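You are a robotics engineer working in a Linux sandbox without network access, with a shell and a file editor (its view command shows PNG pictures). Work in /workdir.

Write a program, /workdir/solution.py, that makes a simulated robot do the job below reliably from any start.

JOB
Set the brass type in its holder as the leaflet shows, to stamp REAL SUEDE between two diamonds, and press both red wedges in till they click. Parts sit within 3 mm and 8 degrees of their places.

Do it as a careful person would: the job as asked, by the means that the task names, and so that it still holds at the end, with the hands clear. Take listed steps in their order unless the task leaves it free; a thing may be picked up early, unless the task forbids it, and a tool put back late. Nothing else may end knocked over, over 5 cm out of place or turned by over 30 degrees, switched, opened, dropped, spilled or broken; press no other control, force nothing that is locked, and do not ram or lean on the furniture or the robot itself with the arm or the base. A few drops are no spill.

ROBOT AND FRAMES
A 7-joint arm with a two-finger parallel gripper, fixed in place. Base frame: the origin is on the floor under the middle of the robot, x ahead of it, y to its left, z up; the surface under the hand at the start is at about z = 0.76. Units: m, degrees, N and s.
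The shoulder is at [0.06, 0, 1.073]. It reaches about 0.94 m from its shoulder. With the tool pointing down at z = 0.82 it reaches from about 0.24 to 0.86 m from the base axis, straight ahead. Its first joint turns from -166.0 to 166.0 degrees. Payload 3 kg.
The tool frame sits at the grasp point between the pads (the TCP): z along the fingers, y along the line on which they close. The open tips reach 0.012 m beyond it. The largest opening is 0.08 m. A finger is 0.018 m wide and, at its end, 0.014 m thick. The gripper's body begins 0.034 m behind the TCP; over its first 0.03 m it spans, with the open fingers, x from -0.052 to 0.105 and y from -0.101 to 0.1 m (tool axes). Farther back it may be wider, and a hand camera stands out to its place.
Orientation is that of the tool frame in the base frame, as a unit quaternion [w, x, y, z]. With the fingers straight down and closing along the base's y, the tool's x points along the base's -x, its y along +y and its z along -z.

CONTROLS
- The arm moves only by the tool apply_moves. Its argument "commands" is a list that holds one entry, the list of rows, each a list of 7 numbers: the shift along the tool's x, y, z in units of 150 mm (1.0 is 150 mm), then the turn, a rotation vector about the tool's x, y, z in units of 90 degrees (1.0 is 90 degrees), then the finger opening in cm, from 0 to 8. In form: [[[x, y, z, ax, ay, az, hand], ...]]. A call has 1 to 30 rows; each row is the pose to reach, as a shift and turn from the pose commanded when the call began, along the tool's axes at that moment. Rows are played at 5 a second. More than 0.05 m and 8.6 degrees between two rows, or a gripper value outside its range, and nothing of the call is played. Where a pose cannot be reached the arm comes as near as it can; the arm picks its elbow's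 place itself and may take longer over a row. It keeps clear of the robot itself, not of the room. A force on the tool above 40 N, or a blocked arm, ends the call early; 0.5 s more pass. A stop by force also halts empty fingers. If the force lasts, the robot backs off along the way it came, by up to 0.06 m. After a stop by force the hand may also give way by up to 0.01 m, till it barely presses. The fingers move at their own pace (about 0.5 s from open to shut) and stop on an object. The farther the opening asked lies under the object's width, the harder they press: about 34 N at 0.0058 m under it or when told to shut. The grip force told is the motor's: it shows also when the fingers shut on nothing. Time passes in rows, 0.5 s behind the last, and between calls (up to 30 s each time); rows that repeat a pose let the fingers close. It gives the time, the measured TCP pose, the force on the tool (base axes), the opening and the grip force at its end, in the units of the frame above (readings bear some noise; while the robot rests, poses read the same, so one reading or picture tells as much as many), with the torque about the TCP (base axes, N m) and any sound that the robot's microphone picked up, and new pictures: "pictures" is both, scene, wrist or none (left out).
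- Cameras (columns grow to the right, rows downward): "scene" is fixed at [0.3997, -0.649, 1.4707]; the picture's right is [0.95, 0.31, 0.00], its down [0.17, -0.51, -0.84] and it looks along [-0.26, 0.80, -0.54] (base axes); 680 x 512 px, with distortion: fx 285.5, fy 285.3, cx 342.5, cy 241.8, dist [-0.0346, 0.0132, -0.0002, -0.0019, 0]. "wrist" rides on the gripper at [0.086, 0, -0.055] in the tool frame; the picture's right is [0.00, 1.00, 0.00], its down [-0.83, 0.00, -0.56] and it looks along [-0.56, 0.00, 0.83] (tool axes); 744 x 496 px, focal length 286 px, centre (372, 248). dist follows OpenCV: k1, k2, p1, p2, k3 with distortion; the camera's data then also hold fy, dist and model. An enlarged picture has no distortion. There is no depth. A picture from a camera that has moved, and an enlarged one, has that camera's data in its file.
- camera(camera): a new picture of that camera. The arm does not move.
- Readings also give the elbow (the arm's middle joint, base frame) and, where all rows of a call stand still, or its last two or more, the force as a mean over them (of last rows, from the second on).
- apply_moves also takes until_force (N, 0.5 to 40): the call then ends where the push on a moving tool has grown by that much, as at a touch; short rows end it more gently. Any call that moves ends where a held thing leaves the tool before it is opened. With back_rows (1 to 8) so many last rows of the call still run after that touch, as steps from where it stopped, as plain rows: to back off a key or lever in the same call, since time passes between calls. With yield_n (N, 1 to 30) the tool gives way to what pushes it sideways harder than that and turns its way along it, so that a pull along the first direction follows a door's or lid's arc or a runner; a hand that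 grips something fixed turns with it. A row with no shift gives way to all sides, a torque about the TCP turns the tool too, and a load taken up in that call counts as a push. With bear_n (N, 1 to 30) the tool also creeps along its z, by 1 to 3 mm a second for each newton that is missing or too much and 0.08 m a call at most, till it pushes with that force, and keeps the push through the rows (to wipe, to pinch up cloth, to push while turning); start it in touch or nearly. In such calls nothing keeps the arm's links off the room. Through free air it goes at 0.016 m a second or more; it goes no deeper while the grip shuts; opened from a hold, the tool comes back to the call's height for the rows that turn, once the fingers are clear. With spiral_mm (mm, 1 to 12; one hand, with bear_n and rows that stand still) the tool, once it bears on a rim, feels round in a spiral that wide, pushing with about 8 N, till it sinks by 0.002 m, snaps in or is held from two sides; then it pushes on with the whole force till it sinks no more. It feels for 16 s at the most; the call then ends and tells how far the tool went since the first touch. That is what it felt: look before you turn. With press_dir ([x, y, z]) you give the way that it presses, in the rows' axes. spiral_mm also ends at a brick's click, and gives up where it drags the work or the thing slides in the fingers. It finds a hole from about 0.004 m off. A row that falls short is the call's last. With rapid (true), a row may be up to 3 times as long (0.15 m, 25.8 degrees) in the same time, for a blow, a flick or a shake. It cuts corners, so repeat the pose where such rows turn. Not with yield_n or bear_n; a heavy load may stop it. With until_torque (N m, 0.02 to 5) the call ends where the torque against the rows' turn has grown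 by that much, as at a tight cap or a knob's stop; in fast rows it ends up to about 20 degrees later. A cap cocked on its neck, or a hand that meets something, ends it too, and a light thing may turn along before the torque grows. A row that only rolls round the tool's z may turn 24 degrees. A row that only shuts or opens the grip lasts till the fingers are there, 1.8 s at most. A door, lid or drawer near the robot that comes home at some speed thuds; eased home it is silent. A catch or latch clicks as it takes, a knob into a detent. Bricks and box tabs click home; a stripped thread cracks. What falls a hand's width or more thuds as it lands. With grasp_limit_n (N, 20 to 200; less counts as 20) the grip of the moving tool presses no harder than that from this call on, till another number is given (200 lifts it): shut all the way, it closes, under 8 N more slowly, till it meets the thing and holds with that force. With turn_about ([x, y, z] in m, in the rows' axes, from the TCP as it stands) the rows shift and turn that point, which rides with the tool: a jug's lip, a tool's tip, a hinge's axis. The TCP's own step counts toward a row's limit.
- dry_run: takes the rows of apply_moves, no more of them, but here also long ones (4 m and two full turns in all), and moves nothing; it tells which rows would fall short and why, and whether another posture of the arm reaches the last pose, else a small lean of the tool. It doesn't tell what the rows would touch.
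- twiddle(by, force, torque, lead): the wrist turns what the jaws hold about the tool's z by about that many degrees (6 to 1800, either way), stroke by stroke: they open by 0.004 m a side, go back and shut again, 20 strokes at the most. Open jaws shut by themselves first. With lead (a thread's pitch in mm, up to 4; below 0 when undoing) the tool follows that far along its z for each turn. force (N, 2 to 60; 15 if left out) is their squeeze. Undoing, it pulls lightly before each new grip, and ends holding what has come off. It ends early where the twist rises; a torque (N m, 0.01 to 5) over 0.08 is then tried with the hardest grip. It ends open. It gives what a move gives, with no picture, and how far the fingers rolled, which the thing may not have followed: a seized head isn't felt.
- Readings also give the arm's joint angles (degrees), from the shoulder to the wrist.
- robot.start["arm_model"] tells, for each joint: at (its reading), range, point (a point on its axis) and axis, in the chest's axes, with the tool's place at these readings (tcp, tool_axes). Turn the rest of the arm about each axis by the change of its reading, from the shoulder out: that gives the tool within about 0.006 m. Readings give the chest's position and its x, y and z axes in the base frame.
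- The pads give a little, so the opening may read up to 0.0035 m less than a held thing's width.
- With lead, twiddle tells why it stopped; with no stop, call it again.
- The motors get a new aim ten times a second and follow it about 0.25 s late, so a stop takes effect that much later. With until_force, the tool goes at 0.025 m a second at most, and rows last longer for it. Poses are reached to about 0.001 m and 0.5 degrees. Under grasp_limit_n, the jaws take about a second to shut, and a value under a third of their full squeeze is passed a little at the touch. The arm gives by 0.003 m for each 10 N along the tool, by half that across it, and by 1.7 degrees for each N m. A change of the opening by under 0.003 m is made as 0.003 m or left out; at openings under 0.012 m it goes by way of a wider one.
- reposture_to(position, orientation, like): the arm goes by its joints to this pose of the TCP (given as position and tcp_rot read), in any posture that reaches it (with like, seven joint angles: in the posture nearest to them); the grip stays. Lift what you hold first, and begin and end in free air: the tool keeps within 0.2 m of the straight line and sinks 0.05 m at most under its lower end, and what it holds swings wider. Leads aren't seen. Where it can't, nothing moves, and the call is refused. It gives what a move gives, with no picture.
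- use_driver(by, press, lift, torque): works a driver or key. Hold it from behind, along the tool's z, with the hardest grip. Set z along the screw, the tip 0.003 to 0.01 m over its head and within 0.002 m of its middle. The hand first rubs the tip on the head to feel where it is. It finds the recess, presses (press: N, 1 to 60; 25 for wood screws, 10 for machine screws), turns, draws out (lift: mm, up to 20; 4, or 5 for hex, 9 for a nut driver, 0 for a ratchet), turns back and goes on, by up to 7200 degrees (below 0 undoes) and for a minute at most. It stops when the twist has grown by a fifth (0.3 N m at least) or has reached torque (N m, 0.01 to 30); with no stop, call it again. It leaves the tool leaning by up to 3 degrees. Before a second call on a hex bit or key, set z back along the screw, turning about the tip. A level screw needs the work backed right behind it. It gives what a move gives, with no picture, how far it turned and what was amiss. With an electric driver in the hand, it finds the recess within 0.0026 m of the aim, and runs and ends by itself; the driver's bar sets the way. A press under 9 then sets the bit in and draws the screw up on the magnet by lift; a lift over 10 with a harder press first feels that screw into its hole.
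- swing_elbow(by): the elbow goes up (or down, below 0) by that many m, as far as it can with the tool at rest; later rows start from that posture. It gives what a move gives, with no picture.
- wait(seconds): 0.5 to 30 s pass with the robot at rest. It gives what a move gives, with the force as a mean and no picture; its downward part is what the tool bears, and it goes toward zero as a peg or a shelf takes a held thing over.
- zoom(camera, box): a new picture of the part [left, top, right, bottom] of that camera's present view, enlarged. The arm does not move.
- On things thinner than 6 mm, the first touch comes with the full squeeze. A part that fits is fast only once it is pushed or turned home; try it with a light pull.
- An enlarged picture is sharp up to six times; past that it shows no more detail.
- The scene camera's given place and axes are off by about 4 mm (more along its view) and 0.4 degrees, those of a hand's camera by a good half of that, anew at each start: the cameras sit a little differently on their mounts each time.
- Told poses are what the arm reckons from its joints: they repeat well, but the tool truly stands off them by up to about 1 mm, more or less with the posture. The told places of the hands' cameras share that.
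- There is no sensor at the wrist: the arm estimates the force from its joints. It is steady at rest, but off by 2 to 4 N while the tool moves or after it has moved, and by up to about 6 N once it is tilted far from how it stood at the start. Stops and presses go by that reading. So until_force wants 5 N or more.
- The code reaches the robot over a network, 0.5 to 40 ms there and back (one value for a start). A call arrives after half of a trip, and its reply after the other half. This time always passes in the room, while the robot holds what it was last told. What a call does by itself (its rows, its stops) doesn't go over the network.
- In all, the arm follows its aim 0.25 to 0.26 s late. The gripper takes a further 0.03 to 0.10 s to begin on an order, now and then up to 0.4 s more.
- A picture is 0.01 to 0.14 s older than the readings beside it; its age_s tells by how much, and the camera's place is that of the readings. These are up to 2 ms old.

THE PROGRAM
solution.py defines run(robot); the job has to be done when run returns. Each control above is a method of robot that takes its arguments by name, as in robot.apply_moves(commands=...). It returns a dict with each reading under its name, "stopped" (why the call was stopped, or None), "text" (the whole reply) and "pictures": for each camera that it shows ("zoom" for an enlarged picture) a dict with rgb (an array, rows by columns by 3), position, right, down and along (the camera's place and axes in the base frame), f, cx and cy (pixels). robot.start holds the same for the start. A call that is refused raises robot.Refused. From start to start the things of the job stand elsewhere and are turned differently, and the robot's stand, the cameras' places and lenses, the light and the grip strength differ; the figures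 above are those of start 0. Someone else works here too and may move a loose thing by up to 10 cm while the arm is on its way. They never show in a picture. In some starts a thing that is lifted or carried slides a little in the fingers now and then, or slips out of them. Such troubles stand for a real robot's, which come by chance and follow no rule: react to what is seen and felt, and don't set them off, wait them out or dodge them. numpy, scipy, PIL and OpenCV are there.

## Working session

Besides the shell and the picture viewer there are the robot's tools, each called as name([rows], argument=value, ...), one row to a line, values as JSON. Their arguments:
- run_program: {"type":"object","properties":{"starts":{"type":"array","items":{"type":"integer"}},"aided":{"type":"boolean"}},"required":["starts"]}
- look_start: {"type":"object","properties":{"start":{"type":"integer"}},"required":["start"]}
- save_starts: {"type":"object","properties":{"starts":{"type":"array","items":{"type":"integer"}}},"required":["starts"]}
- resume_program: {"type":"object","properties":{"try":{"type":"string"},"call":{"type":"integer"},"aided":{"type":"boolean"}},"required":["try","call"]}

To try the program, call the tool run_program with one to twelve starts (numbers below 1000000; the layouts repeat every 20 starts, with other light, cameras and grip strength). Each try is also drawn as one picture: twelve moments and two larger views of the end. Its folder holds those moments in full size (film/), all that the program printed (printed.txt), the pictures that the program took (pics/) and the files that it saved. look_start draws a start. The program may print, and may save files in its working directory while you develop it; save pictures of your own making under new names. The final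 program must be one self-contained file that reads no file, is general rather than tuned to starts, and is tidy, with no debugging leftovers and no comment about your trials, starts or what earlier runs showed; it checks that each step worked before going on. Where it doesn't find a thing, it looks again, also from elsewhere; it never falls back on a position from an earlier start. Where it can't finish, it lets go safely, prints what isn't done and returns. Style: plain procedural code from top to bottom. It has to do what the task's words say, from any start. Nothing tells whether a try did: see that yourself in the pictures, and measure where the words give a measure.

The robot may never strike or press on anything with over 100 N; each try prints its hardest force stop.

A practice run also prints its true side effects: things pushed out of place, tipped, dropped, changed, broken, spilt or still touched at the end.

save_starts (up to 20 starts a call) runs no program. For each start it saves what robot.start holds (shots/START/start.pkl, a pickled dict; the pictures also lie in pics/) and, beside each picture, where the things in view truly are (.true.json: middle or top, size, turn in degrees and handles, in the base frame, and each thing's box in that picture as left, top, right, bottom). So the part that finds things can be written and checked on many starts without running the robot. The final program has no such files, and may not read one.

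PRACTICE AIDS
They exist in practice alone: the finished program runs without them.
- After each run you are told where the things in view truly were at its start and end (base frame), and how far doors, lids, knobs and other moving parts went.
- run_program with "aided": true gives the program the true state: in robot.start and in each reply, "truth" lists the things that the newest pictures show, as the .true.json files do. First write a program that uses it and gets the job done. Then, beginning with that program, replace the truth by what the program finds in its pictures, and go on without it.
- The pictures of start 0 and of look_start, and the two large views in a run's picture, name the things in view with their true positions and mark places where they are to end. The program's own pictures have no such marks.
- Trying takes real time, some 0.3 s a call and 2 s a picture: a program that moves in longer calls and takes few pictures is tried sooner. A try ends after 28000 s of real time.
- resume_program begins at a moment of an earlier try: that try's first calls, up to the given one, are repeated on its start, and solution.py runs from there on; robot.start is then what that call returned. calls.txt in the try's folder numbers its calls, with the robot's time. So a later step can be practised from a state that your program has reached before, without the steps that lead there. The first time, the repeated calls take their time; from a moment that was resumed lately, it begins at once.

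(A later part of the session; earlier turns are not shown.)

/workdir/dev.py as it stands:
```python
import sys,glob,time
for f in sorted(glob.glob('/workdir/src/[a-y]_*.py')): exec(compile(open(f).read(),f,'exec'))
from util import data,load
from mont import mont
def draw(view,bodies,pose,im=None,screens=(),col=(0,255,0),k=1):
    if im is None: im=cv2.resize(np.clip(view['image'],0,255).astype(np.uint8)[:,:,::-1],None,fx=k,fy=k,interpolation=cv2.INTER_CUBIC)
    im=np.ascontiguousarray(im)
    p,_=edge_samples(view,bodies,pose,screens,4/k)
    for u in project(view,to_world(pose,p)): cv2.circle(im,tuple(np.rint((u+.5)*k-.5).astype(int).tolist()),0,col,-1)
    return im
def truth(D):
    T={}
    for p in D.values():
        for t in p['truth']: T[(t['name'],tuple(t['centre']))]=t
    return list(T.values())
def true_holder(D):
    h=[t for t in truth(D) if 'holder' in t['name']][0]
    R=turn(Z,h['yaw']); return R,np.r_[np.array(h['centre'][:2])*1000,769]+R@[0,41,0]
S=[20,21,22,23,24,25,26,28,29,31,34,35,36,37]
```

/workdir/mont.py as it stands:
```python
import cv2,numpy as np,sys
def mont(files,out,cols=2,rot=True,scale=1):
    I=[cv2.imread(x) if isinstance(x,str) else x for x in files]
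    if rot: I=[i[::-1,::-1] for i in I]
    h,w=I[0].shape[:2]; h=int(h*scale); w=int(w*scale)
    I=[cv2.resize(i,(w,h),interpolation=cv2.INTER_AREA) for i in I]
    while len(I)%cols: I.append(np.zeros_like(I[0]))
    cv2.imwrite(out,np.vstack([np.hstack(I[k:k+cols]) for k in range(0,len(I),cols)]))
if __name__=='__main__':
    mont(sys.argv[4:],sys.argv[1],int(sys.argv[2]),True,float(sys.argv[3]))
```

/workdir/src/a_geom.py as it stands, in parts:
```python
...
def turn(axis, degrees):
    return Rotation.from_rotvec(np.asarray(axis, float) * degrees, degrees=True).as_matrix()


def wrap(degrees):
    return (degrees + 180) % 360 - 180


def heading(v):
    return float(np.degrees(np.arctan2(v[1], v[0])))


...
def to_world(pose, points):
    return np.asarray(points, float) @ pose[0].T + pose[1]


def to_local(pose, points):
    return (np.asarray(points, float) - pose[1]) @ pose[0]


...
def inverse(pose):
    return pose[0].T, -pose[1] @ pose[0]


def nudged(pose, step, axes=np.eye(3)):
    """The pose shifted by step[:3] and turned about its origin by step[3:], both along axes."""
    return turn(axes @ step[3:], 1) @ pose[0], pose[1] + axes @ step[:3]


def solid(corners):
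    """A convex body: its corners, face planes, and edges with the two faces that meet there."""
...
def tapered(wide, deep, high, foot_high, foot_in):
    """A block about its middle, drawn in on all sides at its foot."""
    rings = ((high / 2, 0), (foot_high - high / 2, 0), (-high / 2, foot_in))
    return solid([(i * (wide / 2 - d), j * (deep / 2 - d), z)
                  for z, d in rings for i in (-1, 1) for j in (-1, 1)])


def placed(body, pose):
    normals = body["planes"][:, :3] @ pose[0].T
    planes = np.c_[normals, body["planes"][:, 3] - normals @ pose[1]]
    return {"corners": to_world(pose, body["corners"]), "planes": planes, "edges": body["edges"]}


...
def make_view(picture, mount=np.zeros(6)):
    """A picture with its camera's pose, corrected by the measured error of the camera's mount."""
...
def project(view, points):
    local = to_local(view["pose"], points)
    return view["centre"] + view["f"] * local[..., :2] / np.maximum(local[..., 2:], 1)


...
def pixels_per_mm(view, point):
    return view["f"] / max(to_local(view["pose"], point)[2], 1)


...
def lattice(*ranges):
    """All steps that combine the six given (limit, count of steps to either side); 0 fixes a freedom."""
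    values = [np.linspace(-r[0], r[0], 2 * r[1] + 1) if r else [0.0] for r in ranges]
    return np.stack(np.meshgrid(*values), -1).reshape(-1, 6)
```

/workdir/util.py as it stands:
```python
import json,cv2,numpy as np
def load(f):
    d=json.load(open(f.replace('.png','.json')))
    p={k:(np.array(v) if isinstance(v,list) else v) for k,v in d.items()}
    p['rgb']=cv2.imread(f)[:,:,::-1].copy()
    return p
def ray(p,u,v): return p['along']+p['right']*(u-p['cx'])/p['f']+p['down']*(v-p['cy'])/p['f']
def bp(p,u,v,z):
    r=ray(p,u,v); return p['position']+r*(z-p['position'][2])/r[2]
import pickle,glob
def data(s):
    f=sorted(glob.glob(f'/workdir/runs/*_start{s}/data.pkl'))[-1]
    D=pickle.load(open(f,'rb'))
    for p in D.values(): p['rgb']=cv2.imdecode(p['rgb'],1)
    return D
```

```bash
cd /workdir; cat > src/b_models.py <<'E'


# ---------------------------------------------------------------- shapes of the things and of the hand

BOARD_HALF, BOARD_THICK = (310.0, 105.0), 9.0
HOLDER_HALF, HOLDER_TOP, FLOOR = (105.0, 29.9), 24.0, 14.0
CHANNEL_HALF, CHAMFER = (89.6, 8.33), 1.2
HOLDER = [box((-CHANNEL_HALF[0], CHANNEL_HALF[0]), (-CHANNEL_HALF[1], CHANNEL_HALF[1]), (0, FLOOR))]
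for side in (-1, 1):
    walls = [((outer, 0), (outer, HOLDER_TOP), (inner + CHAMFER, HOLDER_TOP), (inner, HOLDER_TOP - CHAMFER), (inner, 0))
             for outer, inner in zip(HOLDER_HALF, CHANNEL_HALF)]
    HOLDER.append(solid([(side * x, y * CHANNEL_HALF[1], z) for y in (-1, 1) for x, z in walls[0]]))
    HOLDER.append(solid([(x * HOLDER_HALF[0], side * y, z) for x in (-1, 1) for y, z in walls[1]]))
HANDLE = box((-8, 8), (-113, -HOLDER_HALF[1]), (3, 21))
BOARD = box((-BOARD_HALF[0], BOARD_HALF[0]), (-BOARD_HALF[1], BOARD_HALF[1]), (-BOARD_THICK, 0))

SIZES = {"type": (12.0, 16.0, 22.0), "spacer": (12.0, 16.0, 19.0), "wedge": (16.0, 16.0, 20.0)}
SHAPES = {"type": tapered(*SIZES["type"], 1.0, 1.0), "spacer": tapered(*SIZES["spacer"], 1.0, 1.0),
          "wedge": tapered(*SIZES["wedge"], 7.0, 2.0)}

TIP = 11.5
CAMERA = (Rotation.from_matrix([[0, -0.8269, -0.5624], [1, 0, 0], [0, -0.5624, 0.8269]]).as_matrix(),
          np.array([85.7, 0.0, -54.9]))


def pad_outline(opening):
    """The edges of the two black pads that the hand's camera sees, in the tool's frame."""
    lines = [(9.0, 9.35, -4.4), (9.0, 9.35, 8.9), (7.5, 1.5, 10.95), (7.5, 9.0, 10.95), (-8.5, 1.0, -5.4),
             (-8.5, 7.5, -5.4), (9.0, 2.0, -5.4), (9.0, 8.0, -5.4), (-7.5, 8.15, -5.4), (8.0, 8.15, -5.4)]
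    corners = np.array([(x, side * (opening / 2 + y), z) for side in (-1, 1) for x, y, z in lines])
    return {"corners": corners, "planes": np.array([[0, 0, 0, 1.0]]),
            "edges": np.array([(k, k + 1, 0, 0) for k in range(0, len(corners), 2)])}


def finger_bodies(opening):
    """Both fingers as convex bodies in the tool's frame."""
    sections = (((0, -5.5), (14.5, -5.5), (0, TIP), (14.5, TIP)),
                ((7, -5.5), (15.5, -5.5), (18, -22), (26.5, -22)),
                ((11.5, -22), (26.5, -22), (11.5, -35), (26.5, -35)))
    return [solid([(x, side * (opening / 2 + y), z) for x in (-half, half) for y, z in section])
            for side in (-1, 1) for section, half in zip(sections, (9.1, 10.5, 10.5))]


PALM = solid([(x, y, z) for y in (-103, 103) for half, z in ((20, -33.5), (32, -102)) for x in (-half, half)])
HAND = [PALM, box((-53, -28), (-22, 22), (-82, -41)),
        solid([(x, y, z) for y in (-14, 14) for x, z in ((92, -46), (109, -68), (88, -83), (72, -61))]),
        solid([(x, y, z) for y in (-6, 6) for x, z in ((78, -66), (82, -76), (25, -88), (25, -100))]),
        box((-42, 42), (-103, 103), (-150, -100))]
E
cat > src/c_robot.py <<'E'


# ---------------------------------------------------------------- the arm and its camera

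class GiveUp(Exception):
    """The job cannot be carried on."""


def tool_axes(yaw, pitch=0.0):
    """Fingers down, the camera looking along yaw; a pitch above 0 raises the camera's side."""
    return turn(Z, yaw) @ np.diag([-1.0, 1.0, -1.0]) @ turn(Y, pitch)


def note_reading(job, reading):
    w, x, y, z = reading["tcp_rot"]
    axes = Rotation.from_quat([x, y, z, w]).as_matrix()
    job["tool"] = axes, np.array(reading["position"], float) * 1000
    job["yaw"] += wrap(heading(axes[:, 1]) - 90 - job["yaw"])
    job["pitch"] = float(np.degrees(np.arctan2(axes[2, 0], -axes[2, 2])))
    job["width"] = reading["width"] * 1000
    job["reading"] = reading


def follow(job, stops, opening=None, **options):
    """Takes the tool through stops of (position, yaw, pitch, mm per row), resting briefly at each."""
    if opening is not None:
        job["opening"] = opening
    path = []
    position, angles = job["tool"][1], np.array([job["yaw"], job["pitch"]])
    for goal, yaw, pitch, pace in stops:
        count = int(max(np.linalg.norm(goal - position) / pace, np.linalg.norm([yaw, pitch] - angles) / 7.5)) + 1
        shares = np.arange(1, count + 1) / count
        if path:
            path.append(path[-1])
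        path += [(tool_axes(*(angles + s * ([yaw, pitch] - angles))), position + s * (goal - position))
                 for s in shares]
        position, angles = np.asarray(goal, float), np.array([yaw, pitch])
    for first in range(0, len(path), 30):
        back = inverse(job["tool"])
        rows = [[*(shift / 150), *(Rotation.from_matrix(axes).as_rotvec(degrees=True) / 90), job["opening"] / 10]
                for axes, shift in (compose(back, pose) for pose in path[first:first + 30])]
        note_reading(job, job["robot"].apply_moves(commands=[np.array(rows).tolist()], **options))
        if job["reading"]["stopped"]:
            return False
    return True


def go(job, position, yaw=None, pitch=None, pace=30, opening=None, **options):
    stop = position, job["yaw"] if yaw is None else yaw, job["pitch"] if pitch is None else pitch, pace
    return follow(job, [stop], opening, **options)


def set_fingers(job, opening, rows=3, **options):
    job["opening"] = opening
    note_reading(job, job["robot"].apply_moves(commands=[[[0, 0, 0, 0, 0, 0, opening / 10]] * rows], **options))


def rest(job, seconds=0.5):
    note_reading(job, job["robot"].wait(seconds=seconds))


def look(job, points=None, margin=0.0):
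    """A picture from the hand: the whole view, or enlarged so that it just holds the points."""
    if points is not None:
        lens = job["lens"]
        eye = compose(job["tool"], CAMERA)
        wide = dict(lens, pose=nudged(eye, job["mount"], eye[0]))
        size = np.array(lens["image"].shape[1::-1], float)
        pixels = np.clip(project(wide, points) + 0.5, 0, size)
        span = np.ptp(pixels, axis=0) + 2 * margin * pixels_per_mm(wide, np.mean(points, 0))
        half = size / 2 * max((span / size).max(), 1 / 6)
        if half[0] < 0.48 * size[0]:
            middle = np.clip((pixels.min(0) + pixels.max(0)) / 2, half, size - half)
            reply = job["robot"].zoom(camera="wrist", box=np.r_[middle - half, middle + half].tolist())
            return make_view(reply["pictures"]["zoom"], job["mount"])
    return make_view(job["robot"].camera(camera="wrist")["pictures"]["wrist"], job["mount"])


def tool_in(view):
    """The tool's pose when this picture was taken."""
    return compose(view["told"], inverse(CAMERA))


def screens_in(job, view):
    """The parts of the hand that hide things in this picture."""
    return [placed(body, tool_in(view)) for body in finger_bodies(job["width"]) + [PALM]]
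E
cat > e1.py <<'E'
import pickle
np.set_printoptions(precision=2,suppress=True,linewidth=200)
def run(robot):
    job={'robot':robot,'yaw':0.0,'opening':80,'mount':np.zeros(6),'lens':make_view(robot.start['pictures']['wrist'])}
    note_reading(job,robot.start)
    T=robot.start['truth']
    H=(turn(Z,-45),np.array([404,516.5,769.])+turn(Z,-45)@[0,41,0])
    go(job,job['tool'][1]+[0,0,50]); go(job,to_world(H,[-30,-60,90]),135)
    V={}
    fm=[]
    for w in(80,24):
        set_fingers(job,w,5)
        W=pad_outline(job['width']); v=look(job,to_world(job['tool'],W['corners']),10)
        Tl=tool_in(v); p,sh,m=fit([v],[W],Tl,(4,4,4,.01,.01,.01),lattice((8,12),(8,12),(8,12),0,0,0),axes=Tl[0],spacing=4)
        print('pads',to_local(Tl,p[1]),sh); fm.append((Tl,m[0]))
    hm=[]
    for yaw,off in((135,-20),(45,20),(-35,-20)):
        go(job,to_world(H,[0,0,120])+off*turn(Z,yaw)[:,0],yaw,opening=80)
        v=look(job,to_world(H,np.vstack([b['corners'] for b in HOLDER])),8)
        p,sh,m=fit([v],HOLDER,H,(5,5,5,.5,.5,1),lattice((7,10),(7,10),(8,8),0,0,0),screens=screens_in(job,v)); print(sh); hm+=m
    def res(x):
        Hh=nudged(H,np.r_[x[6:9],0,0,x[9]]); out=[]
        for pose,(v,P,uv,n,w) in fm+[(Hh,m) for m in hm]:
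            vv=dict(v,pose=nudged(v['told'],x[:6],v['told'][0]))
            out.append(((project(vv,to_world(pose,P))-uv)*n).sum(1)*np.sqrt(w)/pixels_per_mm(v,pose[1])*(1 if pose is Hh else 3))
        return np.concatenate(out)
    x=least_squares(res,np.zeros(10)).x; print(x); job['mount']=x[:6]; H=nudged(H,np.r_[x[6:9],0,0,x[9]])
    def rep(n): 
        r=job['reading']; print(n,to_local(H,job['tool'][1]),'w',round(job['width'],2),'F',r['contact_force'],r['grip_force'],r['stopped'],[l for l in r['text'].split('\n') if 'sound' in l or 'click' in l or 'heard' in l])
    def keep(n,v,p):
        V[n]=(dict(v,image=v['image'].astype(np.uint8)),p,job['width'])
    def thing(name,k=0):
        t=[t for t in T if name in t['name']][k]; return turn(Z,t['yaw']),np.array(t['centre'])*1000
    xs=81.4
    for name,k,kind,slot in(('wedge',0,'wedge',81.4),('diamond',0,'type',67.1),('letter r',0,'type',54.9)):
        P=thing(name,k); hh=SIZES[kind][2]; P[1][2]=H[1][2]+hh/2
        yaw=135
        go(job,np.r_[job['tool'][1][:2],H[1][2]+75]); go(job,np.r_[P[1][:2],H[1][2]+65],yaw,opening=26)
        v=look(job,to_world(P,SHAPES[kind]['corners']),8)
        P,sh,_=fit([v],[SHAPES[kind]],P,(2,2,.01,.01,.01,3),lattice((2,6),(2,6),0,0,0,0),screens=screens_in(job,v)); print(name,to_local(H,P[1]),sh); keep(name+'pre',v,P)
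        off=-3.5 if kind=='type' else -1.5
        g=P[1]+H[0][:,0]*off; g[2]=H[1][2]+TIP+11.5
        go(job,g,pace=10); print('err',job['tool'][1]-g)
        set_fingers(job,0,8,grasp_limit_n=20); rep('grip')
        inh=compose(inverse(job['tool']),P)
        go(job,g+[0,0,45],pace=10)
        tgt=to_world(H,[slot+off-(1 if kind=='type' else 0.2),0,TIP+11.5+40]); go(job,tgt,pace=20); rep('hover')
        for it in range(3):
            v=look(job,to_world(compose(job['tool'],inh),SHAPES[kind]['corners']),14); Tl=tool_in(v); sc=screens_in(job,v)
            p,sh,_=fit([v],[SHAPES[kind]],compose(Tl,inh),(2,.5,2,1,3,1),lattice((2,6),(1,3),(2,6),0,0,0),screens=sc,axes=Tl[0]); inh=compose(inverse(Tl),p); keep(name+'hand%d'%it,v,p)
            h,sh2,_=fit([v],HOLDER,H,(.3,1,.5,.1,.1,.3),lattice(0,(1.5,8),(1,4),0,0,0),screens=sc+[placed(SHAPES[kind],p)],axes=H[0])
            rel=compose(inverse(h),p); print(' in hand',inh[1],round(sh,2),'holder',to_local(H,h[1]),round(sh2,2),'rel',rel[1],Rotation.from_matrix(rel[0]).as_rotvec(degrees=True),'cam-tool',to_local(H,Tl[1]))
            d=np.array([slot-(1 if kind=='type' else 0.2),0,rel[1][2]])-rel[1]
            if it==1: d[2]=HOLDER_TOP+2+hh/2-rel[1][2]
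            if it==2: d[2]=0
            go(job,job['tool'][1]+H[0]@d,135,0,pace=5); rep('  moved %s'%d)
        base=job['tool'][1].copy()
        for dz in(3,6,8,9,10,11,12,13,14,15,16,17,18):
            go(job,base-[0,0,dz] if dz==3 else job['tool'][1]-[0,0,dz-last],135,0,pace=3); last=dz; rep('  down %d'%dz)
            if job['reading']['contact_force'][2]>(25 if kind=='wedge' else 5): break
        v=look(job,to_world(compose(job['tool'],inh),SHAPES[kind]['corners']),14); keep(name+'in',v,compose(tool_in(v),inh))
        set_fingers(job,22,4); rep('open')
        go(job,job['tool'][1]+[0,0,40],pace=10)
        v=look(job,to_world(H,[[slot,0,30]]),25); keep(name+'after',v,(H[0],to_world(H,[slot,0,FLOOR+hh/2])))
    pickle.dump((V,H),open('v.pkl','wb'))
E
cat src/[a-c]_*.py e1.py > solution.py
```

```text
(no output)
```

run_program(starts=[2], aided=true)

```text
start 2: the program ran to its end; ended at 101 s after 98 calls; force stops 0; side effects: none; picture: runs/009_start2/film.png
truly, at the start (base frame, m): diamond type middle [0.315, 0.708, 0.781], turned -45.0 degrees; letter r type middle [0.501, 0.334, 0.781], turned -45.0 degrees; letter e type middle [0.221, 0.614, 0.781], turned -45.0 degrees; letter a type middle [0.188, 0.713, 0.781], turned -168.0 degrees; letter l type middle [0.345, 0.677, 0.781], turned -45.0 degrees; blank spacer middle [0.686, 0.387, 0.778], turned -14.0 degrees; letter s type middle [0.548, 0.381, 0.781], turned -45.0 degrees; letter u type middle [0.267, 0.646, 0.781], turned 18.0 degrees; letter e type middle [0.238, 0.692, 0.781], turned -45.0 degrees; letter d type middle [0.46, 0.359, 0.781], turned 145.0 degrees; letter e type middle [0.575, 0.426, 0.781], turned 47.0 degrees; diamond type middle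 [0.564, 0.458, 0.781], turned -45.0 degrees; red locking wedge middle [0.298, 0.631, 0.779], turned -45.0 degrees; red locking wedge middle [0.609, 0.32, 0.779], turned -45.0 degrees; letter o type middle [0.562, 0.274, 0.781], turned -45.0 degrees; letter f type middle [0.578, 0.351, 0.781], turned -45.0 degrees
truly, at the end (base frame, m): diamond type middle [0.48, 0.499, 0.795], turned -45.0 degrees; letter r type middle [0.471, 0.508, 0.795], turned -45.0 degrees; letter e type middle [0.221, 0.615, 0.781], turned -45.0 degrees; letter a type middle [0.188, 0.713, 0.781], turned -168.0 degrees; letter l type middle [0.345, 0.677, 0.781], turned -45.0 degrees; letter u type middle [0.267, 0.646, 0.781], turned 19.0 degrees; letter e type middle [0.238, 0.692, 0.781], turned -45.0 degrees; letter d type middle [0.46, 0.359, 0.781], turned 145.0 degrees; diamond type middle [0.564, 0.458, 0.781], turned -45.0 degrees; red locking wedge middle [0.49, 0.489, 0.795], turned -45.0 degrees; type holder middle [0.404, 0.517, 0.781], turned -45.0 degrees; type board middle [0.408, 0.521, 0.764], turned -45.0 degrees; letter p type middle [0.518, 0.412, 0.781], turned -45.0 degrees; letter b type middle [0.252, 0.584, 0.781], turned -45.0 degrees; cobbler's hammer middle [0.741, 0.584, 0.774], turned -84.0 degrees; suede shoulder bag middle [0.453, 0.966, 0.788]
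15.4 F [1.1, 1.9, -1.3] 19.8 None []
  down 6 [61.43  0.57 45.29] w 15.4 F [-0.2, 1.7, 0.6] 20.0 None []
  down 8 [61.36  0.21 42.39] w 15.4 F [1.2, 2.6, -0.5] 20.1 None []
  down 9 [61.14  0.28 41.59] w 15.4 F [1.1, 1.4, -0.6] 20.1 None []
  down 10 [61.    0.28 39.89] w 15.4 F [1.1, 2.6, -0.5] 19.7 None []
  down 11 [61.22  0.49 39.19] w 15.4 F [1.5, 2.4, 0.3] 20.5 None []
  down 12 [61.5   0.49 38.99] w 15.4 F [0.5, 2.2, -0.5] 20.1 None []
  down 13 [61.22  0.35 37.99] w 15.4 F [0.9, 2.9, 0.1] 19.9 None []
  down 14 [61.22  0.35 37.89] w 15.4 F [0.7, 2.6, 1.6] 19.7 None []
  down 15 [61.14  0.56 37.89] w 15.4 F [0.3, 3.1, 3.8] 19.9 None []
  down 16 [61.29  0.42 37.89] w 15.4 F [-1.0, 1.3, 6.4] 20.3 None []
open [61.22  0.35 37.99] w 22.4 F [0.0, 3.0, -0.5] 0.1 None []
letter r [ 197.88 -100.64   11.  ] 0.7526036951592421
err [ 0.55 -0.18 -0.21]
grip [ 194.97 -100.31   22.79] w 15.4 F [-0.9, 2.5, -0.3] 20.0 None []
hover [49.27 -0.02 62.49] w 15.4 F [1.2, 1.6, -1.0] 19.3 None []
 in hand [ 3.36 -0.04 11.97] 0.86 holder [ 0.   -0.08  0.36] 0.71 rel [52.36  0.25 50.41] [ 0.64 -0.76  0.26] cam-tool [49.07  0.02 62.7 ]
  moved [ 1.54 -0.25  0.  ] [51.03 -0.09 62.49] w 15.4 F [1.3, 2.7, -1.1] 20.0 None []
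 in hand [ 3.36 -0.06 11.98] 0.86 holder [ 0.   -0.01  0.34] 0.7 rel [53.86 -0.33 50.25] [ 0.1  -0.58  0.08] cam-tool [50.59 -0.37 62.57]
  moved [  0.04   0.33 -13.25] [51.1   0.26 49.19] w 15.4 F [-0.5, 1.2, -0.7] 20.2 None []
 in hand [ 4.2  -0.04 11.5 ] 0.63 holder [0.   0.08 0.2 ] 0.68 rel [54.79  0.1  37.55] [ 0.28 -1.74  0.11] cam-tool [50.59  0.14 49.21]
  moved [-0.89 -0.1   0.  ] [51.17  0.33 49.59] w 15.4 F [-0.5, 1.2, -0.5] 19.9 None []
  down 3 [50.33 -0.23 46.59] w 15.4 F [-0.2, 1.2, -0.7] 20.1 None []
  down 6 [50.33  0.05 43.19] w 15.4 F [-0.2, 1.6, -0.7] 19.9 None []
  down 8 [50.18  0.05 41.79] w 15.4 F [-0.4, 1.8, -0.5] 19.9 None []
  down 9 [50.26 -0.02 40.29] w 15.4 F [-0.8, 2.4, -0.9] 20.1 None []
  down 10 [50.47  0.05 39.29] w 15.4 F [-0.2, 2.0, -0.6] 19.5 None []
  down 11 [50.54 -0.02 38.19] w 15.4 F [0.3, 2.2, -0.9] 20.2 None []
  down 12 [50.04  0.05 37.69] w 15.4 F [0.2, 2.4, -1.1] 20.4 None []
  down 13 [50.18  0.05 36.89] w 15.4 F [-0.2, 2.4, 0.2] 19.6 None []
  down 14 [50.11  0.12 36.79] w 15.4 F [-0.3, 1.8, 2.4] 20.6 None []
  down 15 [50.11  0.26 36.79] w 15.4 F [-1.4, 1.2, 3.9] 20.3 None []
  down 16 [50.11  0.26 36.79] w 15.4 F [-1.9, 0.2, 6.6] 19.8 None []
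open [50.11  0.12 36.89] w 22.4 F [-0.5, 1.8, -0.1] 0.1 None []
```

```bash
cd /workdir; head -42 runs/009_start2/printed.txt | cut -c1-170; cat > t5.py <<'E'
from dev import *
import pickle
V,H=pickle.load(open('runs/009_start2/v.pkl','rb'))
I=[]
for n in('wedgepre','wedgehand0','wedgein','diamondhand0','letter rpre','letter rhand0','letter rhand2','letter rin','letter rafter'):
    v,p,w=V[n]; v['image']=v['image'].astype(np.float32)
    I.append(draw(v,[SHAPES['wedge' if 'wedge' in n else 'type']],p))
mont(I,'/tmp/a.png',3,True,0.75)
E
python3 t5.py
```

```text
pads [-1.51  0.32  2.31] 0.8585517057276446
pads [-1.73  0.27  2.55] 0.8488343460810226
0.7906976226309597
0.8143445396497812
0.8332324750347461
[ 0.11 -0.28 -2.69 -0.21 -0.21  0.03 -0.05  0.02 -0.29 -0.1 ]
wedge [-155.51  -35.08   10.01] 0.5288132825786057
err [ 0.13  0.12 -0.01]
grip [-156.93  -35.11   22.59] w 15.4 F [0.4, 0.8, 1.3] 20.3 None []
hover [79.81 -0.67 62.39] w 15.4 F [0.6, 1.6, 1.7] 20.4 None []
 in hand [ 3.49 -0.02 11.63] 0.69 holder [ 0.3  -0.08  0.41] 0.78 rel [83.05 -0.64 50.55] [-0.01 -0.53  0.05] cam-tool [79.8  -0.75 62.57]
  moved [-1.85  0.64  0.  ] [77.69  0.45 62.49] w 15.4 F [1.0, 0.8, 1.4] 19.8 None []
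 in hand [ 3.45 -0.03 11.66] 0.7 holder [ 0.15 -0.03  0.14] 0.81 rel [80.6   0.37 50.56] [ 0.19  0.22 -0.06] cam-tool [77.4   0.25 62.36]
  moved [  0.6   -0.37 -14.56] [78.54 -0.54 47.69] w 15.4 F [1.1, 1.8, 0.5] 20.7 None []
 in hand [ 3.55 -0.01 11.58] 0.69 holder [ 0.26 -0.25  0.18] 0.83 rel [81.58 -0.25 35.97] [-0.11 -0.37  0.08] cam-tool [78.23 -0.52 47.7 ]
  moved [-0.38  0.25  0.  ] [78.11  0.45 47.79] w 15.4 F [0.5, 1.5, 0.1] 20.2 None []
  down 3 [78.33  0.53 44.99] w 15.4 F [0.0, 0.9, -0.2] 20.1 None []
  down 6 [78.11  0.45 41.49] w 15.4 F [0.0, 0.2, 0.1] 20.0 None []
  down 8 [78.61  0.24 39.39] w 15.4 F [0.9, -0.7, 0.4] 20.0 None []
  down 9 [78.68  0.17 38.49] w 15.4 F [1.7, -0.2, 0.1] 20.1 None []
  down 10 [78.54  0.17 37.99] w 15.4 F [1.0, 0.1, 1.4] 20.1 None []
  down 11 [78.54  0.17 37.99] w 15.4 F [0.9, 0.5, 2.7] 19.5 None []
  down 12 [78.68  0.6  37.99] w 15.4 F [1.2, 0.4, 5.0] 19.1 None []
  down 13 [78.89  0.24 37.99] w 15.4 F [2.0, -0.6, 6.6] 20.1 None []
  down 14 [78.89  0.24 37.99] w 15.4 F [-1.1, -1.6, 9.3] 20.1 None []
  down 15 [78.75  0.38 37.89] w 15.4 F [0.4, -2.1, 10.7] 19.6 None []
  down 16 [78.96  0.31 37.89] w 15.4 F [0.1, -2.5, 12.9] 19.8 None []
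  down 17 [78.68  0.46 37.79] w 15.4 F [-2.5, -3.4, 15.7] 19.6 None []
  down 18 [78.68  0.46 37.79] w 15.4 F [-1.7, -3.6, 17.0] 20.1 None []
open [78.68  0.31 37.09] w 22.4 F [1.0, 2.0, 0.5] 0.1 None []
diamond [-198.36   30.46   11.  ] 0.6936509623809384
err [-0.24  0.69  1.59]
grip [-202.66   30.21   23.79] w 15.4 F [-0.1, 2.1, 1.2] 20.0 None []
hover [62.42 -0.14 62.89] w 15.4 F [0.0, 2.1, -1.2] 19.9 None []
 in hand [ 4.93 -0.07 13.08] 0.85 holder [0.   0.03 0.27] 0.68 rel [66.85 -0.28 49.64] [ 0.28 -0.82 -0.12] cam-tool [61.94 -0.31 62.98]
  moved [-0.75  0.28  0.  ] [62.21 -0.07 62.79] w 15.4 F [0.2, 2.6, -1.5] 20.5 None []
 in hand [ 4.98 -0.05 13.02] 0.86 holder [0.   0.05 0.25] 0.68 rel [66.72 -0.28 49.58] [ 0.32 -0.89  0.23] cam-tool [61.77 -0.27 62.82]
  moved [ -0.62   0.28 -12.58] [60.79  0.07 50.59] w 15.4 F [1.0, 1.8, -1.5] 20.0 None []
 in hand [ 5.52 -0.04 12.75] 0.6 holder [0.   0.02 0.16] 0.68 rel [65.89  0.25 37.83] [ 0.9  -1.73  0.19] cam-tool [60.35  0.11 50.7 ]
  moved [ 0.21 -0.25  0.  ] [60.72  0.14 50.09] w 15.4 F [1.1, 2.0, -1.9] 19.8 None []
  down 3 [60.86  0.28 47.39] w 15.4 F [1.1, 1.9, -1.3] 19.8 None []
  down 6 [61.43  0.57 45.29] w 15.4 F [-0.2, 1.7, 0.6] 20.0 None []
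```

View /tmp/a.png

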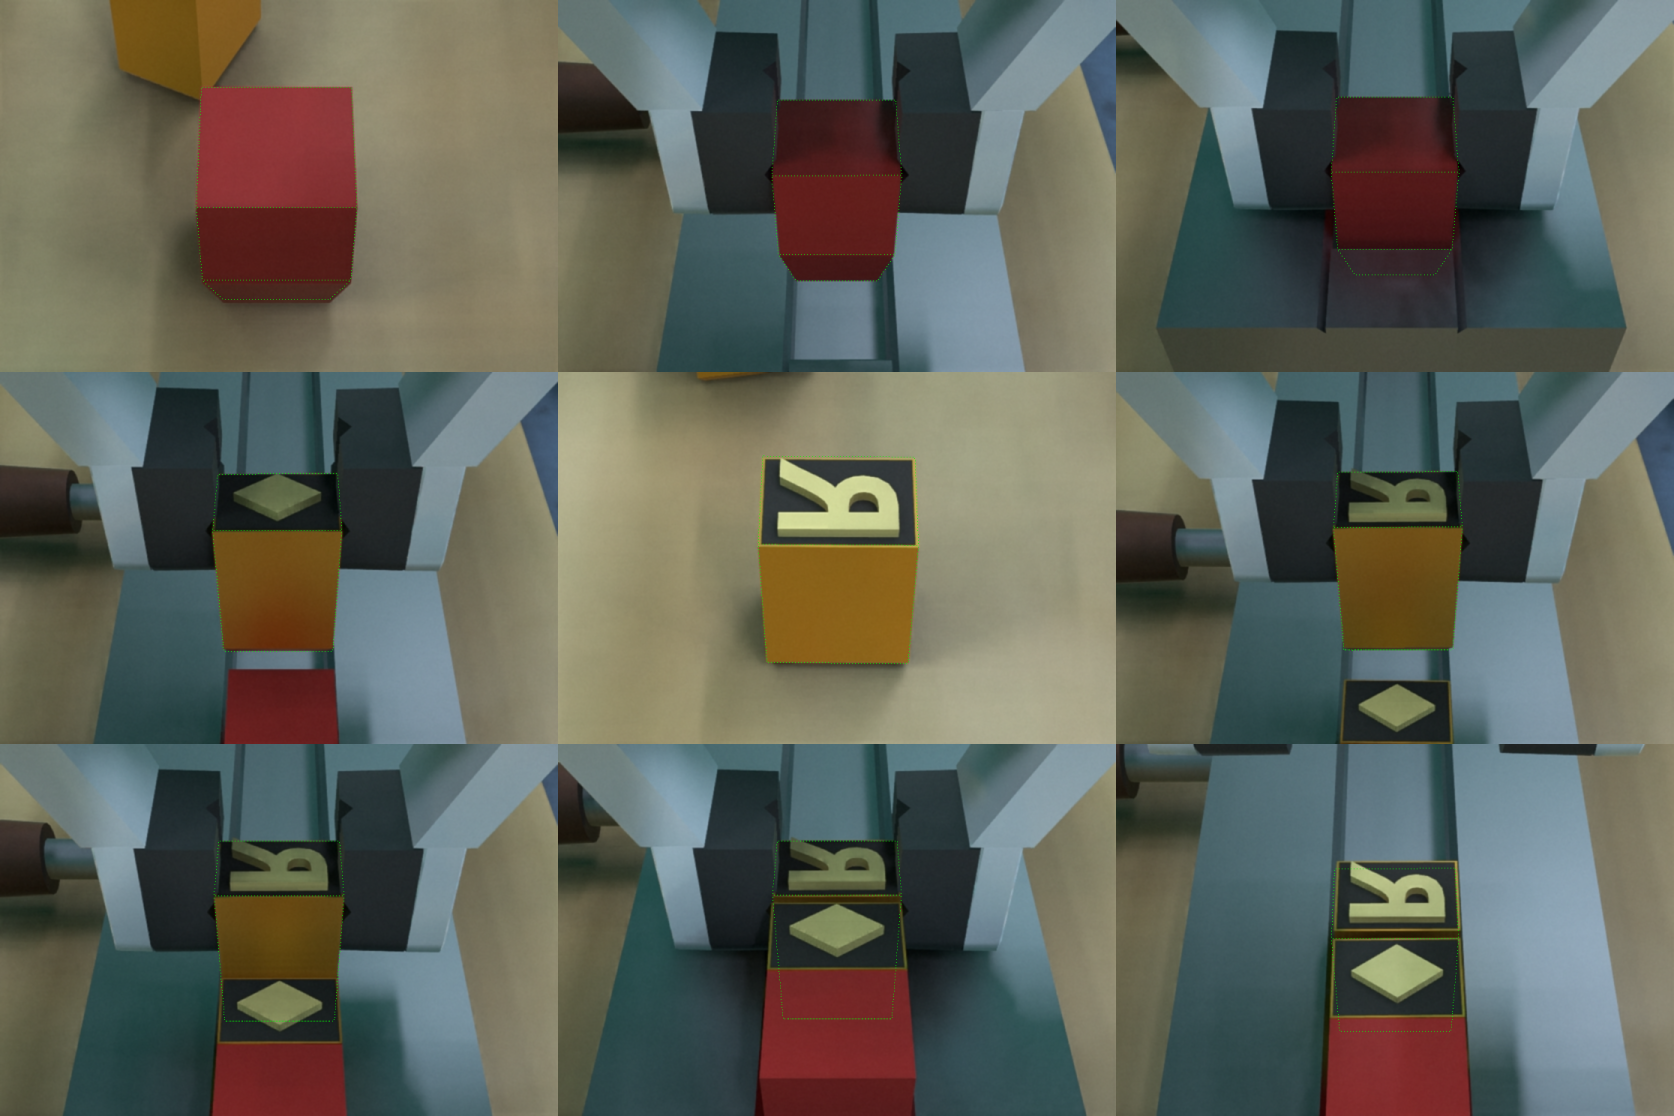

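```bash
cd /workdir; cat > t5.py <<'E'
from dev import *
import pickle
np.set_printoptions(precision=2,suppress=True,linewidth=200)
V,H=pickle.load(open('runs/009_start2/v.pkl','rb'))
for v,p,w in V.values(): v['image']=v['image'].astype(np.float32)
W19=make_view(load('runs/005_start0/pics/019_zoom.png'));W22=make_view(load('runs/005_start0/pics/022_zoom.png'));S20=make_view(load('runs/005_start0/pics/020_zoom.png'))
def find(v,kind,c,Rs):
    best=None
    for R in Rs:
        r=fit([v],[SHAPES[kind]],(R,np.array(c,float)),(5,5,5,1,1,3),lattice((5,12),(5,12),(4,4),0,0,(2,1)))
        if best is None or r[1]>best[1]: best=r
    print(kind,best[1]); return v,best[0]
sets={'wedge':[V[n][:2] for n in('wedgepre','wedgehand0','wedgehand1')]+[find(W19,'wedge',(649,165,777),[turn(Z,a)@turn(Y,90) for a in(86,176,266,356)]),find(W22,'wedge',(334,454,779),[turn(Z,45)])],
 'type':[V[n][:2] for n in('diamondpre','diamondhand0','diamondhand1','letter rpre','letter rhand0','letter rhand1')],
 'spacer':[find(S20,'spacer',(569,135,778.5),[turn(Z,-67)])]}
for kind,L in sets.items():
  d=np.array({'wedge':[16,20,7,2],'type':[12,22,1,1],'spacer':[12,19,1,1]}[kind],float)
  def kn(d): return ([-d[0]/2,-d[0]/2+d[3],d[0]/2-d[3],d[0]/2],[-8,-8+d[3],8-d[3],8],[-d[1]/2,-d[1]/2+d[2],d[1]/2])
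  P=[p for v,p in L]
  for it in range(4):
    B=tapered(d[0],16,*d[1:])
    F=[fit([v],[B],p,(2,2,2,1,1,1),lattice((.3,1),(.3,1),0,0,0,0),spacing=4) for (v,_),p in zip(L,P)]; P=[f[0] for f in F];k0=kn(d)
    def res(x):
        k1=kn(x[:4]); out=[]
        for i,f in enumerate(F):
            v,Q,uv,n,w=f[2][0]
            Q=np.stack([np.interp(Q[:,j],k0[j],k1[j]) for j in range(3)],1)
            out.append(((project(v,to_world(nudged(f[0],x[4+6*i:10+6*i]),Q))-uv)*n).sum(1)*np.sqrt(w))
        return np.concatenate(out+[x[4:]*0.5,(x[:4]-d)*.5])
    r=least_squares(res,np.r_[d,np.zeros(6*len(F))],loss='soft_l1',f_scale=0.5); d=r.x[:4]
  print(kind,d,np.array([f[1] for f in F]))
E
python3 t5.py
python3 - <<'E'
s=open('/workdir/src/c_robot.py').read()
s=s.replace('''    job["yaw"] += wrap(heading(axes[:, 1]) - 90 - job["yaw"])
    job["pitch"] = float(np.degrees(np.arctan2(axes[2, 0], -axes[2, 2])))
    job["width"] = reading["width"] * 1000
    job["reading"] = reading
''','''    job["width"] = reading["width"] * 1000
    job["reading"] = reading
    off_axes, off_place = compose(inverse(job["aim"]), job["tool"])
    if reading["stopped"] or np.linalg.norm(off_place) > 15 or np.trace(off_axes) < 2.995:
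        job["aim"] = job["tool"]
        job["yaw"] += wrap(heading(axes[:, 1]) - 90 - job["yaw"])
        job["pitch"] = float(np.degrees(np.arctan2(axes[2, 0], -axes[2, 2])))
''')
s=s.replace('''position, angles = job["tool"][1], np''','''position, angles = job["aim"][1], np''')
s=s.replace('''        back = inverse(job["tool"])
''','''        back = inverse(job["aim"])
''')
s=s.replace('''        note_reading(job, job["robot"].apply_moves(commands=[np.array(rows).tolist()], **options))
''','''        reading = job["robot"].apply_moves(commands=[np.array(rows).tolist()], **options)
        job["aim"] = path[first:first + 30][-1]
        job["yaw"], job["pitch"] = slants[first:first + 30][-1]
        note_reading(job, reading)
''')
s=s.replace('''    path = []
''','''    places, slants = [], []
''').replace('''        if path:
            path.append(path[-1])
        path += [(tool_axes(*(angles + s * ([yaw, pitch] - angles))), position + s * (goal - position))
                 for s in shares]
''','''        places += places[-1:] + [position + s * (goal - position) for s in shares]
        slants += slants[-1:] + [angles + s * ([yaw, pitch] - angles) for s in shares]
''').replace('''    for first in range(0, len(path), 30):''','''    path = [(tool_axes(*slant), place) for slant, place in zip(slants, places)]
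    for first in range(0, len(path), 30):''')
open('/workdir/src/c_robot.py','w').write(s)
E
cat runs/009_start2/calls.txt | sed -n 28,46p | tr '\n' ';'
```

```text
wedge 0.6769474159022119
wedge 0.8041662179720928
spacer 0.9182424491333128
wedge [15.99 20.5   6.98  2.01] [0.91 0.81 0.81 0.87 0.9 ]
type [11.58 22.43  1.32  1.3 ] [0.94 0.82 0.83 0.94 0.82 0.81]
spacer [11.99 18.95  1.37  0.92] [0.95]
28 37.2 s apply_moves;29 38.0 s apply_moves;30 38.7 s apply_moves;31 39.4 s apply_moves;32 40.2 s apply_moves;33 40.9 s apply_moves;34 41.6 s apply_moves;35 42.4 s apply_moves;36 43.1 s apply_moves;37 43.9 s apply_moves;38 44.6 s apply_moves;39 44.6 s zoom;40 46.5 s apply_moves;41 48.0 s apply_moves;42 48.1 s zoom;43 48.8 s apply_moves;44 51.4 s apply_moves;45 51.4 s zoom;46 53.0 s apply_moves;
```

```bash
cd /workdir; cat > t6.py <<'E'
from dev import *
import pickle
np.set_printoptions(precision=2,suppress=True,linewidth=200)
V,H=pickle.load(open('runs/009_start2/v.pkl','rb'))
for v,p,w in V.values(): v['image']=v['image'].astype(np.float32)
L=[V[n][:2] for n in('diamondpre','diamondhand0','diamondhand1','letter rpre','letter rhand0','letter rhand1')]
for w,h,rim,ph in[(12,22,.4,.1),(12,22,.3,.1),(12,22,.5,.1),(12,22,.4,.2),(12,21.8,.4,.1),(12,22.2,.4,.1),(12,22.4,.4,.1),(11.8,22,.4,.1),(11.8,22.2,.4,.1),(12,22.2,.3,.1),(12,22.2,.3,.05)]:
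    B=[tapered(w,16,h,1.2,1.0),box((rim-w/2,w/2-rim),(rim-8,8-rim),(h/2-.01,h/2+ph))]
    F=[fit([v],B,p,(2,2,2,1,1,1),lattice((.6,4),(.6,4),(.6,4),0,0,0),spacing=4) for v,p in L]
    print(w,h,rim,ph,np.array([f[1] for f in F]),np.mean([f[1] for f in F]).round(3),[round(to_local(H,f[0][1])[2]-h/2,2) for f in F[::3]],Rotation.from_matrix(H[0].T@F[3][0][0]).as_rotvec(degrees=True))
v,p,_=V['letter rpre']
u=project(v,p[1]).astype(int)
a=v['image'][u[1]-160:u[1]+160,u[0]-130:u[0]+130,::-1]
W=make_view(load('runs/005_start0/pics/019_zoom.png'))['image'][0:130,60:300,::-1]
mont([cv2.resize(a,None,fx=2.5,fy=2.5,interpolation=cv2.INTER_CUBIC).clip(0,255).astype(np.uint8)],'/tmp/a.png',1)
E
python3 t6.py
```

```text
12 22 0.4 0.1 [0.8  0.7  0.71 0.83 0.68 0.68] 0.733 [np.float64(0.53), np.float64(0.56)] [-0.    0.93  0.  ]
12 22 0.3 0.1 [0.87 0.73 0.74 0.86 0.69 0.69] 0.762 [np.float64(0.05), np.float64(0.1)] [-0.    0.55  0.  ]
12 22 0.5 0.1 [0.54 0.63 0.64 0.6  0.6  0.59] 0.601 [np.float64(0.38), np.float64(0.03)] [-0.01 -0.41 -0.01]
12 22 0.4 0.2 [0.71 0.69 0.7  0.75 0.63 0.62] 0.683 [np.float64(0.23), np.float64(0.34)] [-0.    0.79  0.01]
12 21.8 0.4 0.1 [0.76 0.68 0.69 0.79 0.66 0.66] 0.706 [np.float64(0.82), np.float64(0.86)] [-0.    0.63  0.01]
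12 22.2 0.4 0.1 [0.68 0.71 0.71 0.72 0.69 0.68] 0.699 [np.float64(0.1), np.float64(0.12)] [-0.01 -0.51 -0.01]
12 22.4 0.4 0.1 [0.68 0.68 0.69 0.7  0.68 0.67] 0.683 [np.float64(-0.17), np.float64(-0.09)] [-0.01 -0.17 -0.01]
11.8 22 0.4 0.1 [0.74 0.68 0.69 0.74 0.65 0.65] 0.692 [np.float64(0.37), np.float64(0.45)] [-0.    0.87 -0.  ]
11.8 22.2 0.4 0.1 [0.65 0.7  0.71 0.68 0.63 0.62] 0.665 [np.float64(0.48), np.float64(0.59)] [-0.   -0.26 -0.01]
12 22.2 0.3 0.1 [0.82 0.72 0.73 0.84 0.69 0.69] 0.748 [np.float64(-0.32), np.float64(-0.23)] [-0.    0.82 -0.01]
12 22.2 0.3 0.05 [0.87 0.73 0.74 0.9  0.7  0.69] 0.773 [np.float64(-0.2), np.float64(-0.14)] [-0.    0.83 -0.01]
```

View /tmp/a.png

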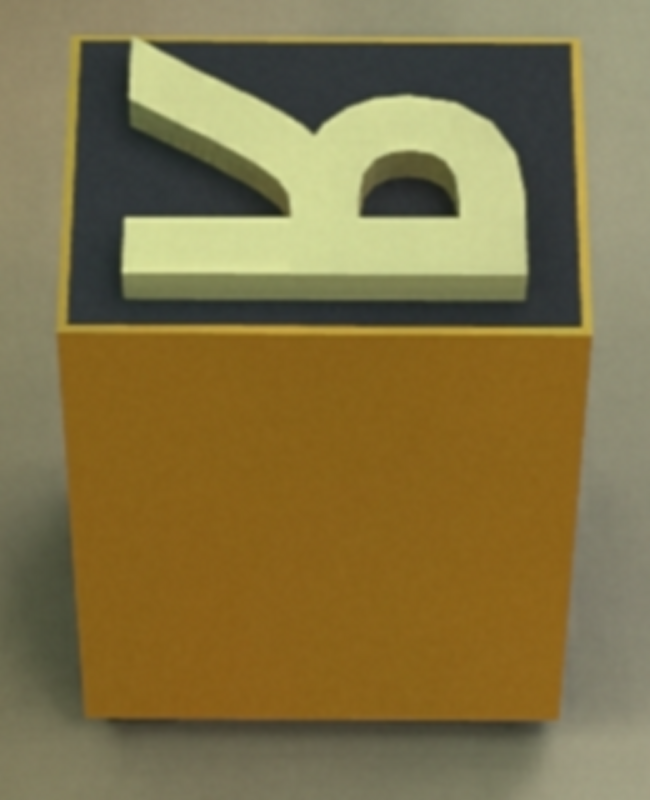

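```bash
cd /workdir; python3 - <<'E'
s=open('/workdir/src/b_models.py').read()
s=s.replace('''SIZES = {"type": (12.0, 16.0, 22.0), "spacer": (12.0, 16.0, 19.0), "wedge": (16.0, 16.0, 20.0)}
SHAPES = {"type": tapered(*SIZES["type"], 1.0, 1.0), "spacer": tapered(*SIZES["spacer"], 1.0, 1.0),
          "wedge": tapered(*SIZES["wedge"], 7.0, 2.0)}
''','''SIZES = {"type": np.array([12, 16, 22.0]), "spacer": np.array([12, 16, 19.0]), "wedge": np.array([16, 16, 20.4])}
SHAPES = {"type": [tapered(*SIZES["type"], 1.2, 1.2), box((-5.7, 5.7), (-7.7, 7.7), (10.99, 11.06))],
          "spacer": [tapered(*SIZES["spacer"], 1.2, 1.2)], "wedge": [tapered(*SIZES["wedge"], 7.0, 2.0)]}
RELIEF = 1.2
''')
open('/workdir/src/b_models.py','w').write(s)
E
cat > e1.py <<'E'
import pickle
np.set_printoptions(precision=2,suppress=True,linewidth=200)
def run(robot):
    job={'robot':robot,'yaw':135.0,'pitch':0.0,'opening':22,'mount':np.array([ 0.11,-0.28,-2.69,-0.21,-0.21,0.03]),'aim':(np.eye(3),np.zeros(3))}
    note_reading(job,robot.start)
    job['lens']=make_view(robot.camera(camera='wrist')['pictures']['wrist'])
    H=nudged((turn(Z,-45),np.array([404,516.5,769.])+turn(Z,-45)@[0,41,0]),np.array([-0.05,0.02,-0.29,0,0,-0.1]))
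    L=open('log.txt','w')
    def rep(n): 
        r=job['reading']; print(n,to_local(H,job['tool'][1]),to_local(H,job['aim'][1]),'w',round(job['width'],2),'F',r['contact_force'],r['stopped'],{k:v for k,v in r.items() if k not in robot.start and k!='pictures'},file=L)
    go(job,to_world(H,[83,0,62]),135,0,pace=10); set_fingers(job,0,5)
    for z in(52,48,47,46,45,44,43,42,41,40,39,38,37,36,35,34):
        go(job,to_world(H,[83,0,z]),pace=3); rep(z)
        if 'click' in job['reading']['text']: print(job['reading']['text'],file=L)
        if job['reading']['contact_force'][2]>33 or job['reading']['stopped']: break
    go(job,to_world(H,[83,0,70]),pace=10); rep('up')
    L.close()
E
cat src/[a-c]_*.py e1.py > solution.py
```

```text
(no output)
```

resume_program(try="runs/009_start2", call=40)

```text
start 2: the program ran to its end; ended at 62 s after 18 calls; force stops 0; side effects: none; picture: runs/010_start2/film.png
truly, at the start (base frame, m): diamond type middle [0.315, 0.708, 0.781], turned -45.0 degrees; letter r type middle [0.501, 0.334, 0.781], turned -45.0 degrees; letter e type middle [0.221, 0.614, 0.781], turned -45.0 degrees; letter a type middle [0.188, 0.713, 0.781], turned -168.0 degrees; letter l type middle [0.345, 0.677, 0.781], turned -45.0 degrees; blank spacer middle [0.686, 0.387, 0.778], turned -14.0 degrees; letter s type middle [0.548, 0.381, 0.781], turned -45.0 degrees; letter u type middle [0.267, 0.646, 0.781], turned 18.0 degrees; letter e type middle [0.238, 0.692, 0.781], turned -45.0 degrees; letter d type middle [0.46, 0.359, 0.781], turned 145.0 degrees; letter e type middle [0.575, 0.426, 0.781], turned 47.0 degrees; diamond type middle [0.564, 0.458, 0.781], turned -45.0 degrees; red locking wedge middle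 [0.298, 0.631, 0.779], turned -45.0 degrees; red locking wedge middle [0.609, 0.32, 0.779], turned -45.0 degrees; letter o type middle [0.562, 0.274, 0.781], turned -45.0 degrees; letter f type middle [0.578, 0.351, 0.781], turned -45.0 degrees
truly, at the end (base frame, m): diamond type middle [0.315, 0.708, 0.781], turned -45.0 degrees; letter r type middle [0.502, 0.335, 0.781], turned -45.0 degrees; letter e type middle [0.222, 0.615, 0.781], turned -45.0 degrees; letter a type middle [0.188, 0.713, 0.781], turned -168.0 degrees; letter l type middle [0.345, 0.678, 0.781], turned -45.0 degrees; letter u type middle [0.268, 0.647, 0.781], turned 19.0 degrees; letter e type middle [0.238, 0.692, 0.781], turned -45.0 degrees; letter d type middle [0.46, 0.36, 0.781], turned 145.0 degrees; letter e type middle [0.575, 0.427, 0.781], turned 47.0 degrees; diamond type middle [0.565, 0.459, 0.781], turned -45.0 degrees; red locking wedge middle [0.491, 0.489, 0.793], turned -45.0 degrees; letter p type middle [0.518, 0.412, 0.781], turned -45.0 degrees; type holder middle [0.404, 0.517, 0.781], turned -45.0 degrees; type board middle [0.408, 0.521, 0.764], turned -45.0 degrees; letter b type middle [0.252, 0.584, 0.781], turned -45.0 degrees; cobbler's hammer middle [0.741, 0.584, 0.774], turned -84.0 degrees
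```

```bash
cd /workdir; cat runs/010_start2/log.txt | cut -c1-190
```

```text
52 [82.78 -0.39 48.19] [83.  0. 52.] w 0.0 F [0.3, 1.5, 6.0] None {}
48 [82.78 -0.39 48.09] [83.  0. 48.] w 0.0 F [-2.4, -1.5, 13.8] None {}
47 [82.78 -0.25 47.99] [83.  0. 47.] w 0.0 F [-2.9, -2.3, 15.9] None {}
46 [83.14 -0.32 46.99] [83.  0. 46.] w 0.0 F [-3.6, -3.2, 16.8] None {'heard': 'snap'}
45 [82.99 -0.18 46.99] [83.  0. 45.] w 0.0 F [-3.4, -2.7, 18.2] None {}
44 [82.85 -0.03 46.99] [83.  0. 44.] w 0.0 F [-3.8, -3.3, 19.9] None {}
43 [82.57  0.11 46.79] [83.  0. 43.] w 0.0 F [-4.7, -4.2, 21.8] None {}
42 [82.43  0.25 46.79] [83.  0. 42.] w 0.0 F [-5.8, -4.8, 24.2] None {}
41 [82.07  0.32 46.79] [83.  0. 41.] w 0.0 F [-5.2, -3.3, 25.2] None {}
40 [81.86  0.39 46.89] [83.  0. 40.] w 0.0 F [-5.6, -4.0, 27.7] None {}
39 [81.58  0.53 46.89] [83.  0. 39.] w 0.0 F [-6.1, -4.1, 29.1] None {}
38 [81.37  0.74 46.79] [83.  0. 38.] w 0.0 F [-6.9, -5.2, 31.2] None {}
37 [81.15  0.81 46.79] [83.  0. 37.] w 0.0 F [-8.4, -3.1, 32.6] None {}
36 [81.01  0.95 46.79] [83.  0. 36.] w 0.0 F [-8.7, -4.2, 35.0] None {}
up [83.14 -0.32 62.69] [83.  0. 70.] w 0.0 F [1.8, 2.2, -1.7] None {}
```

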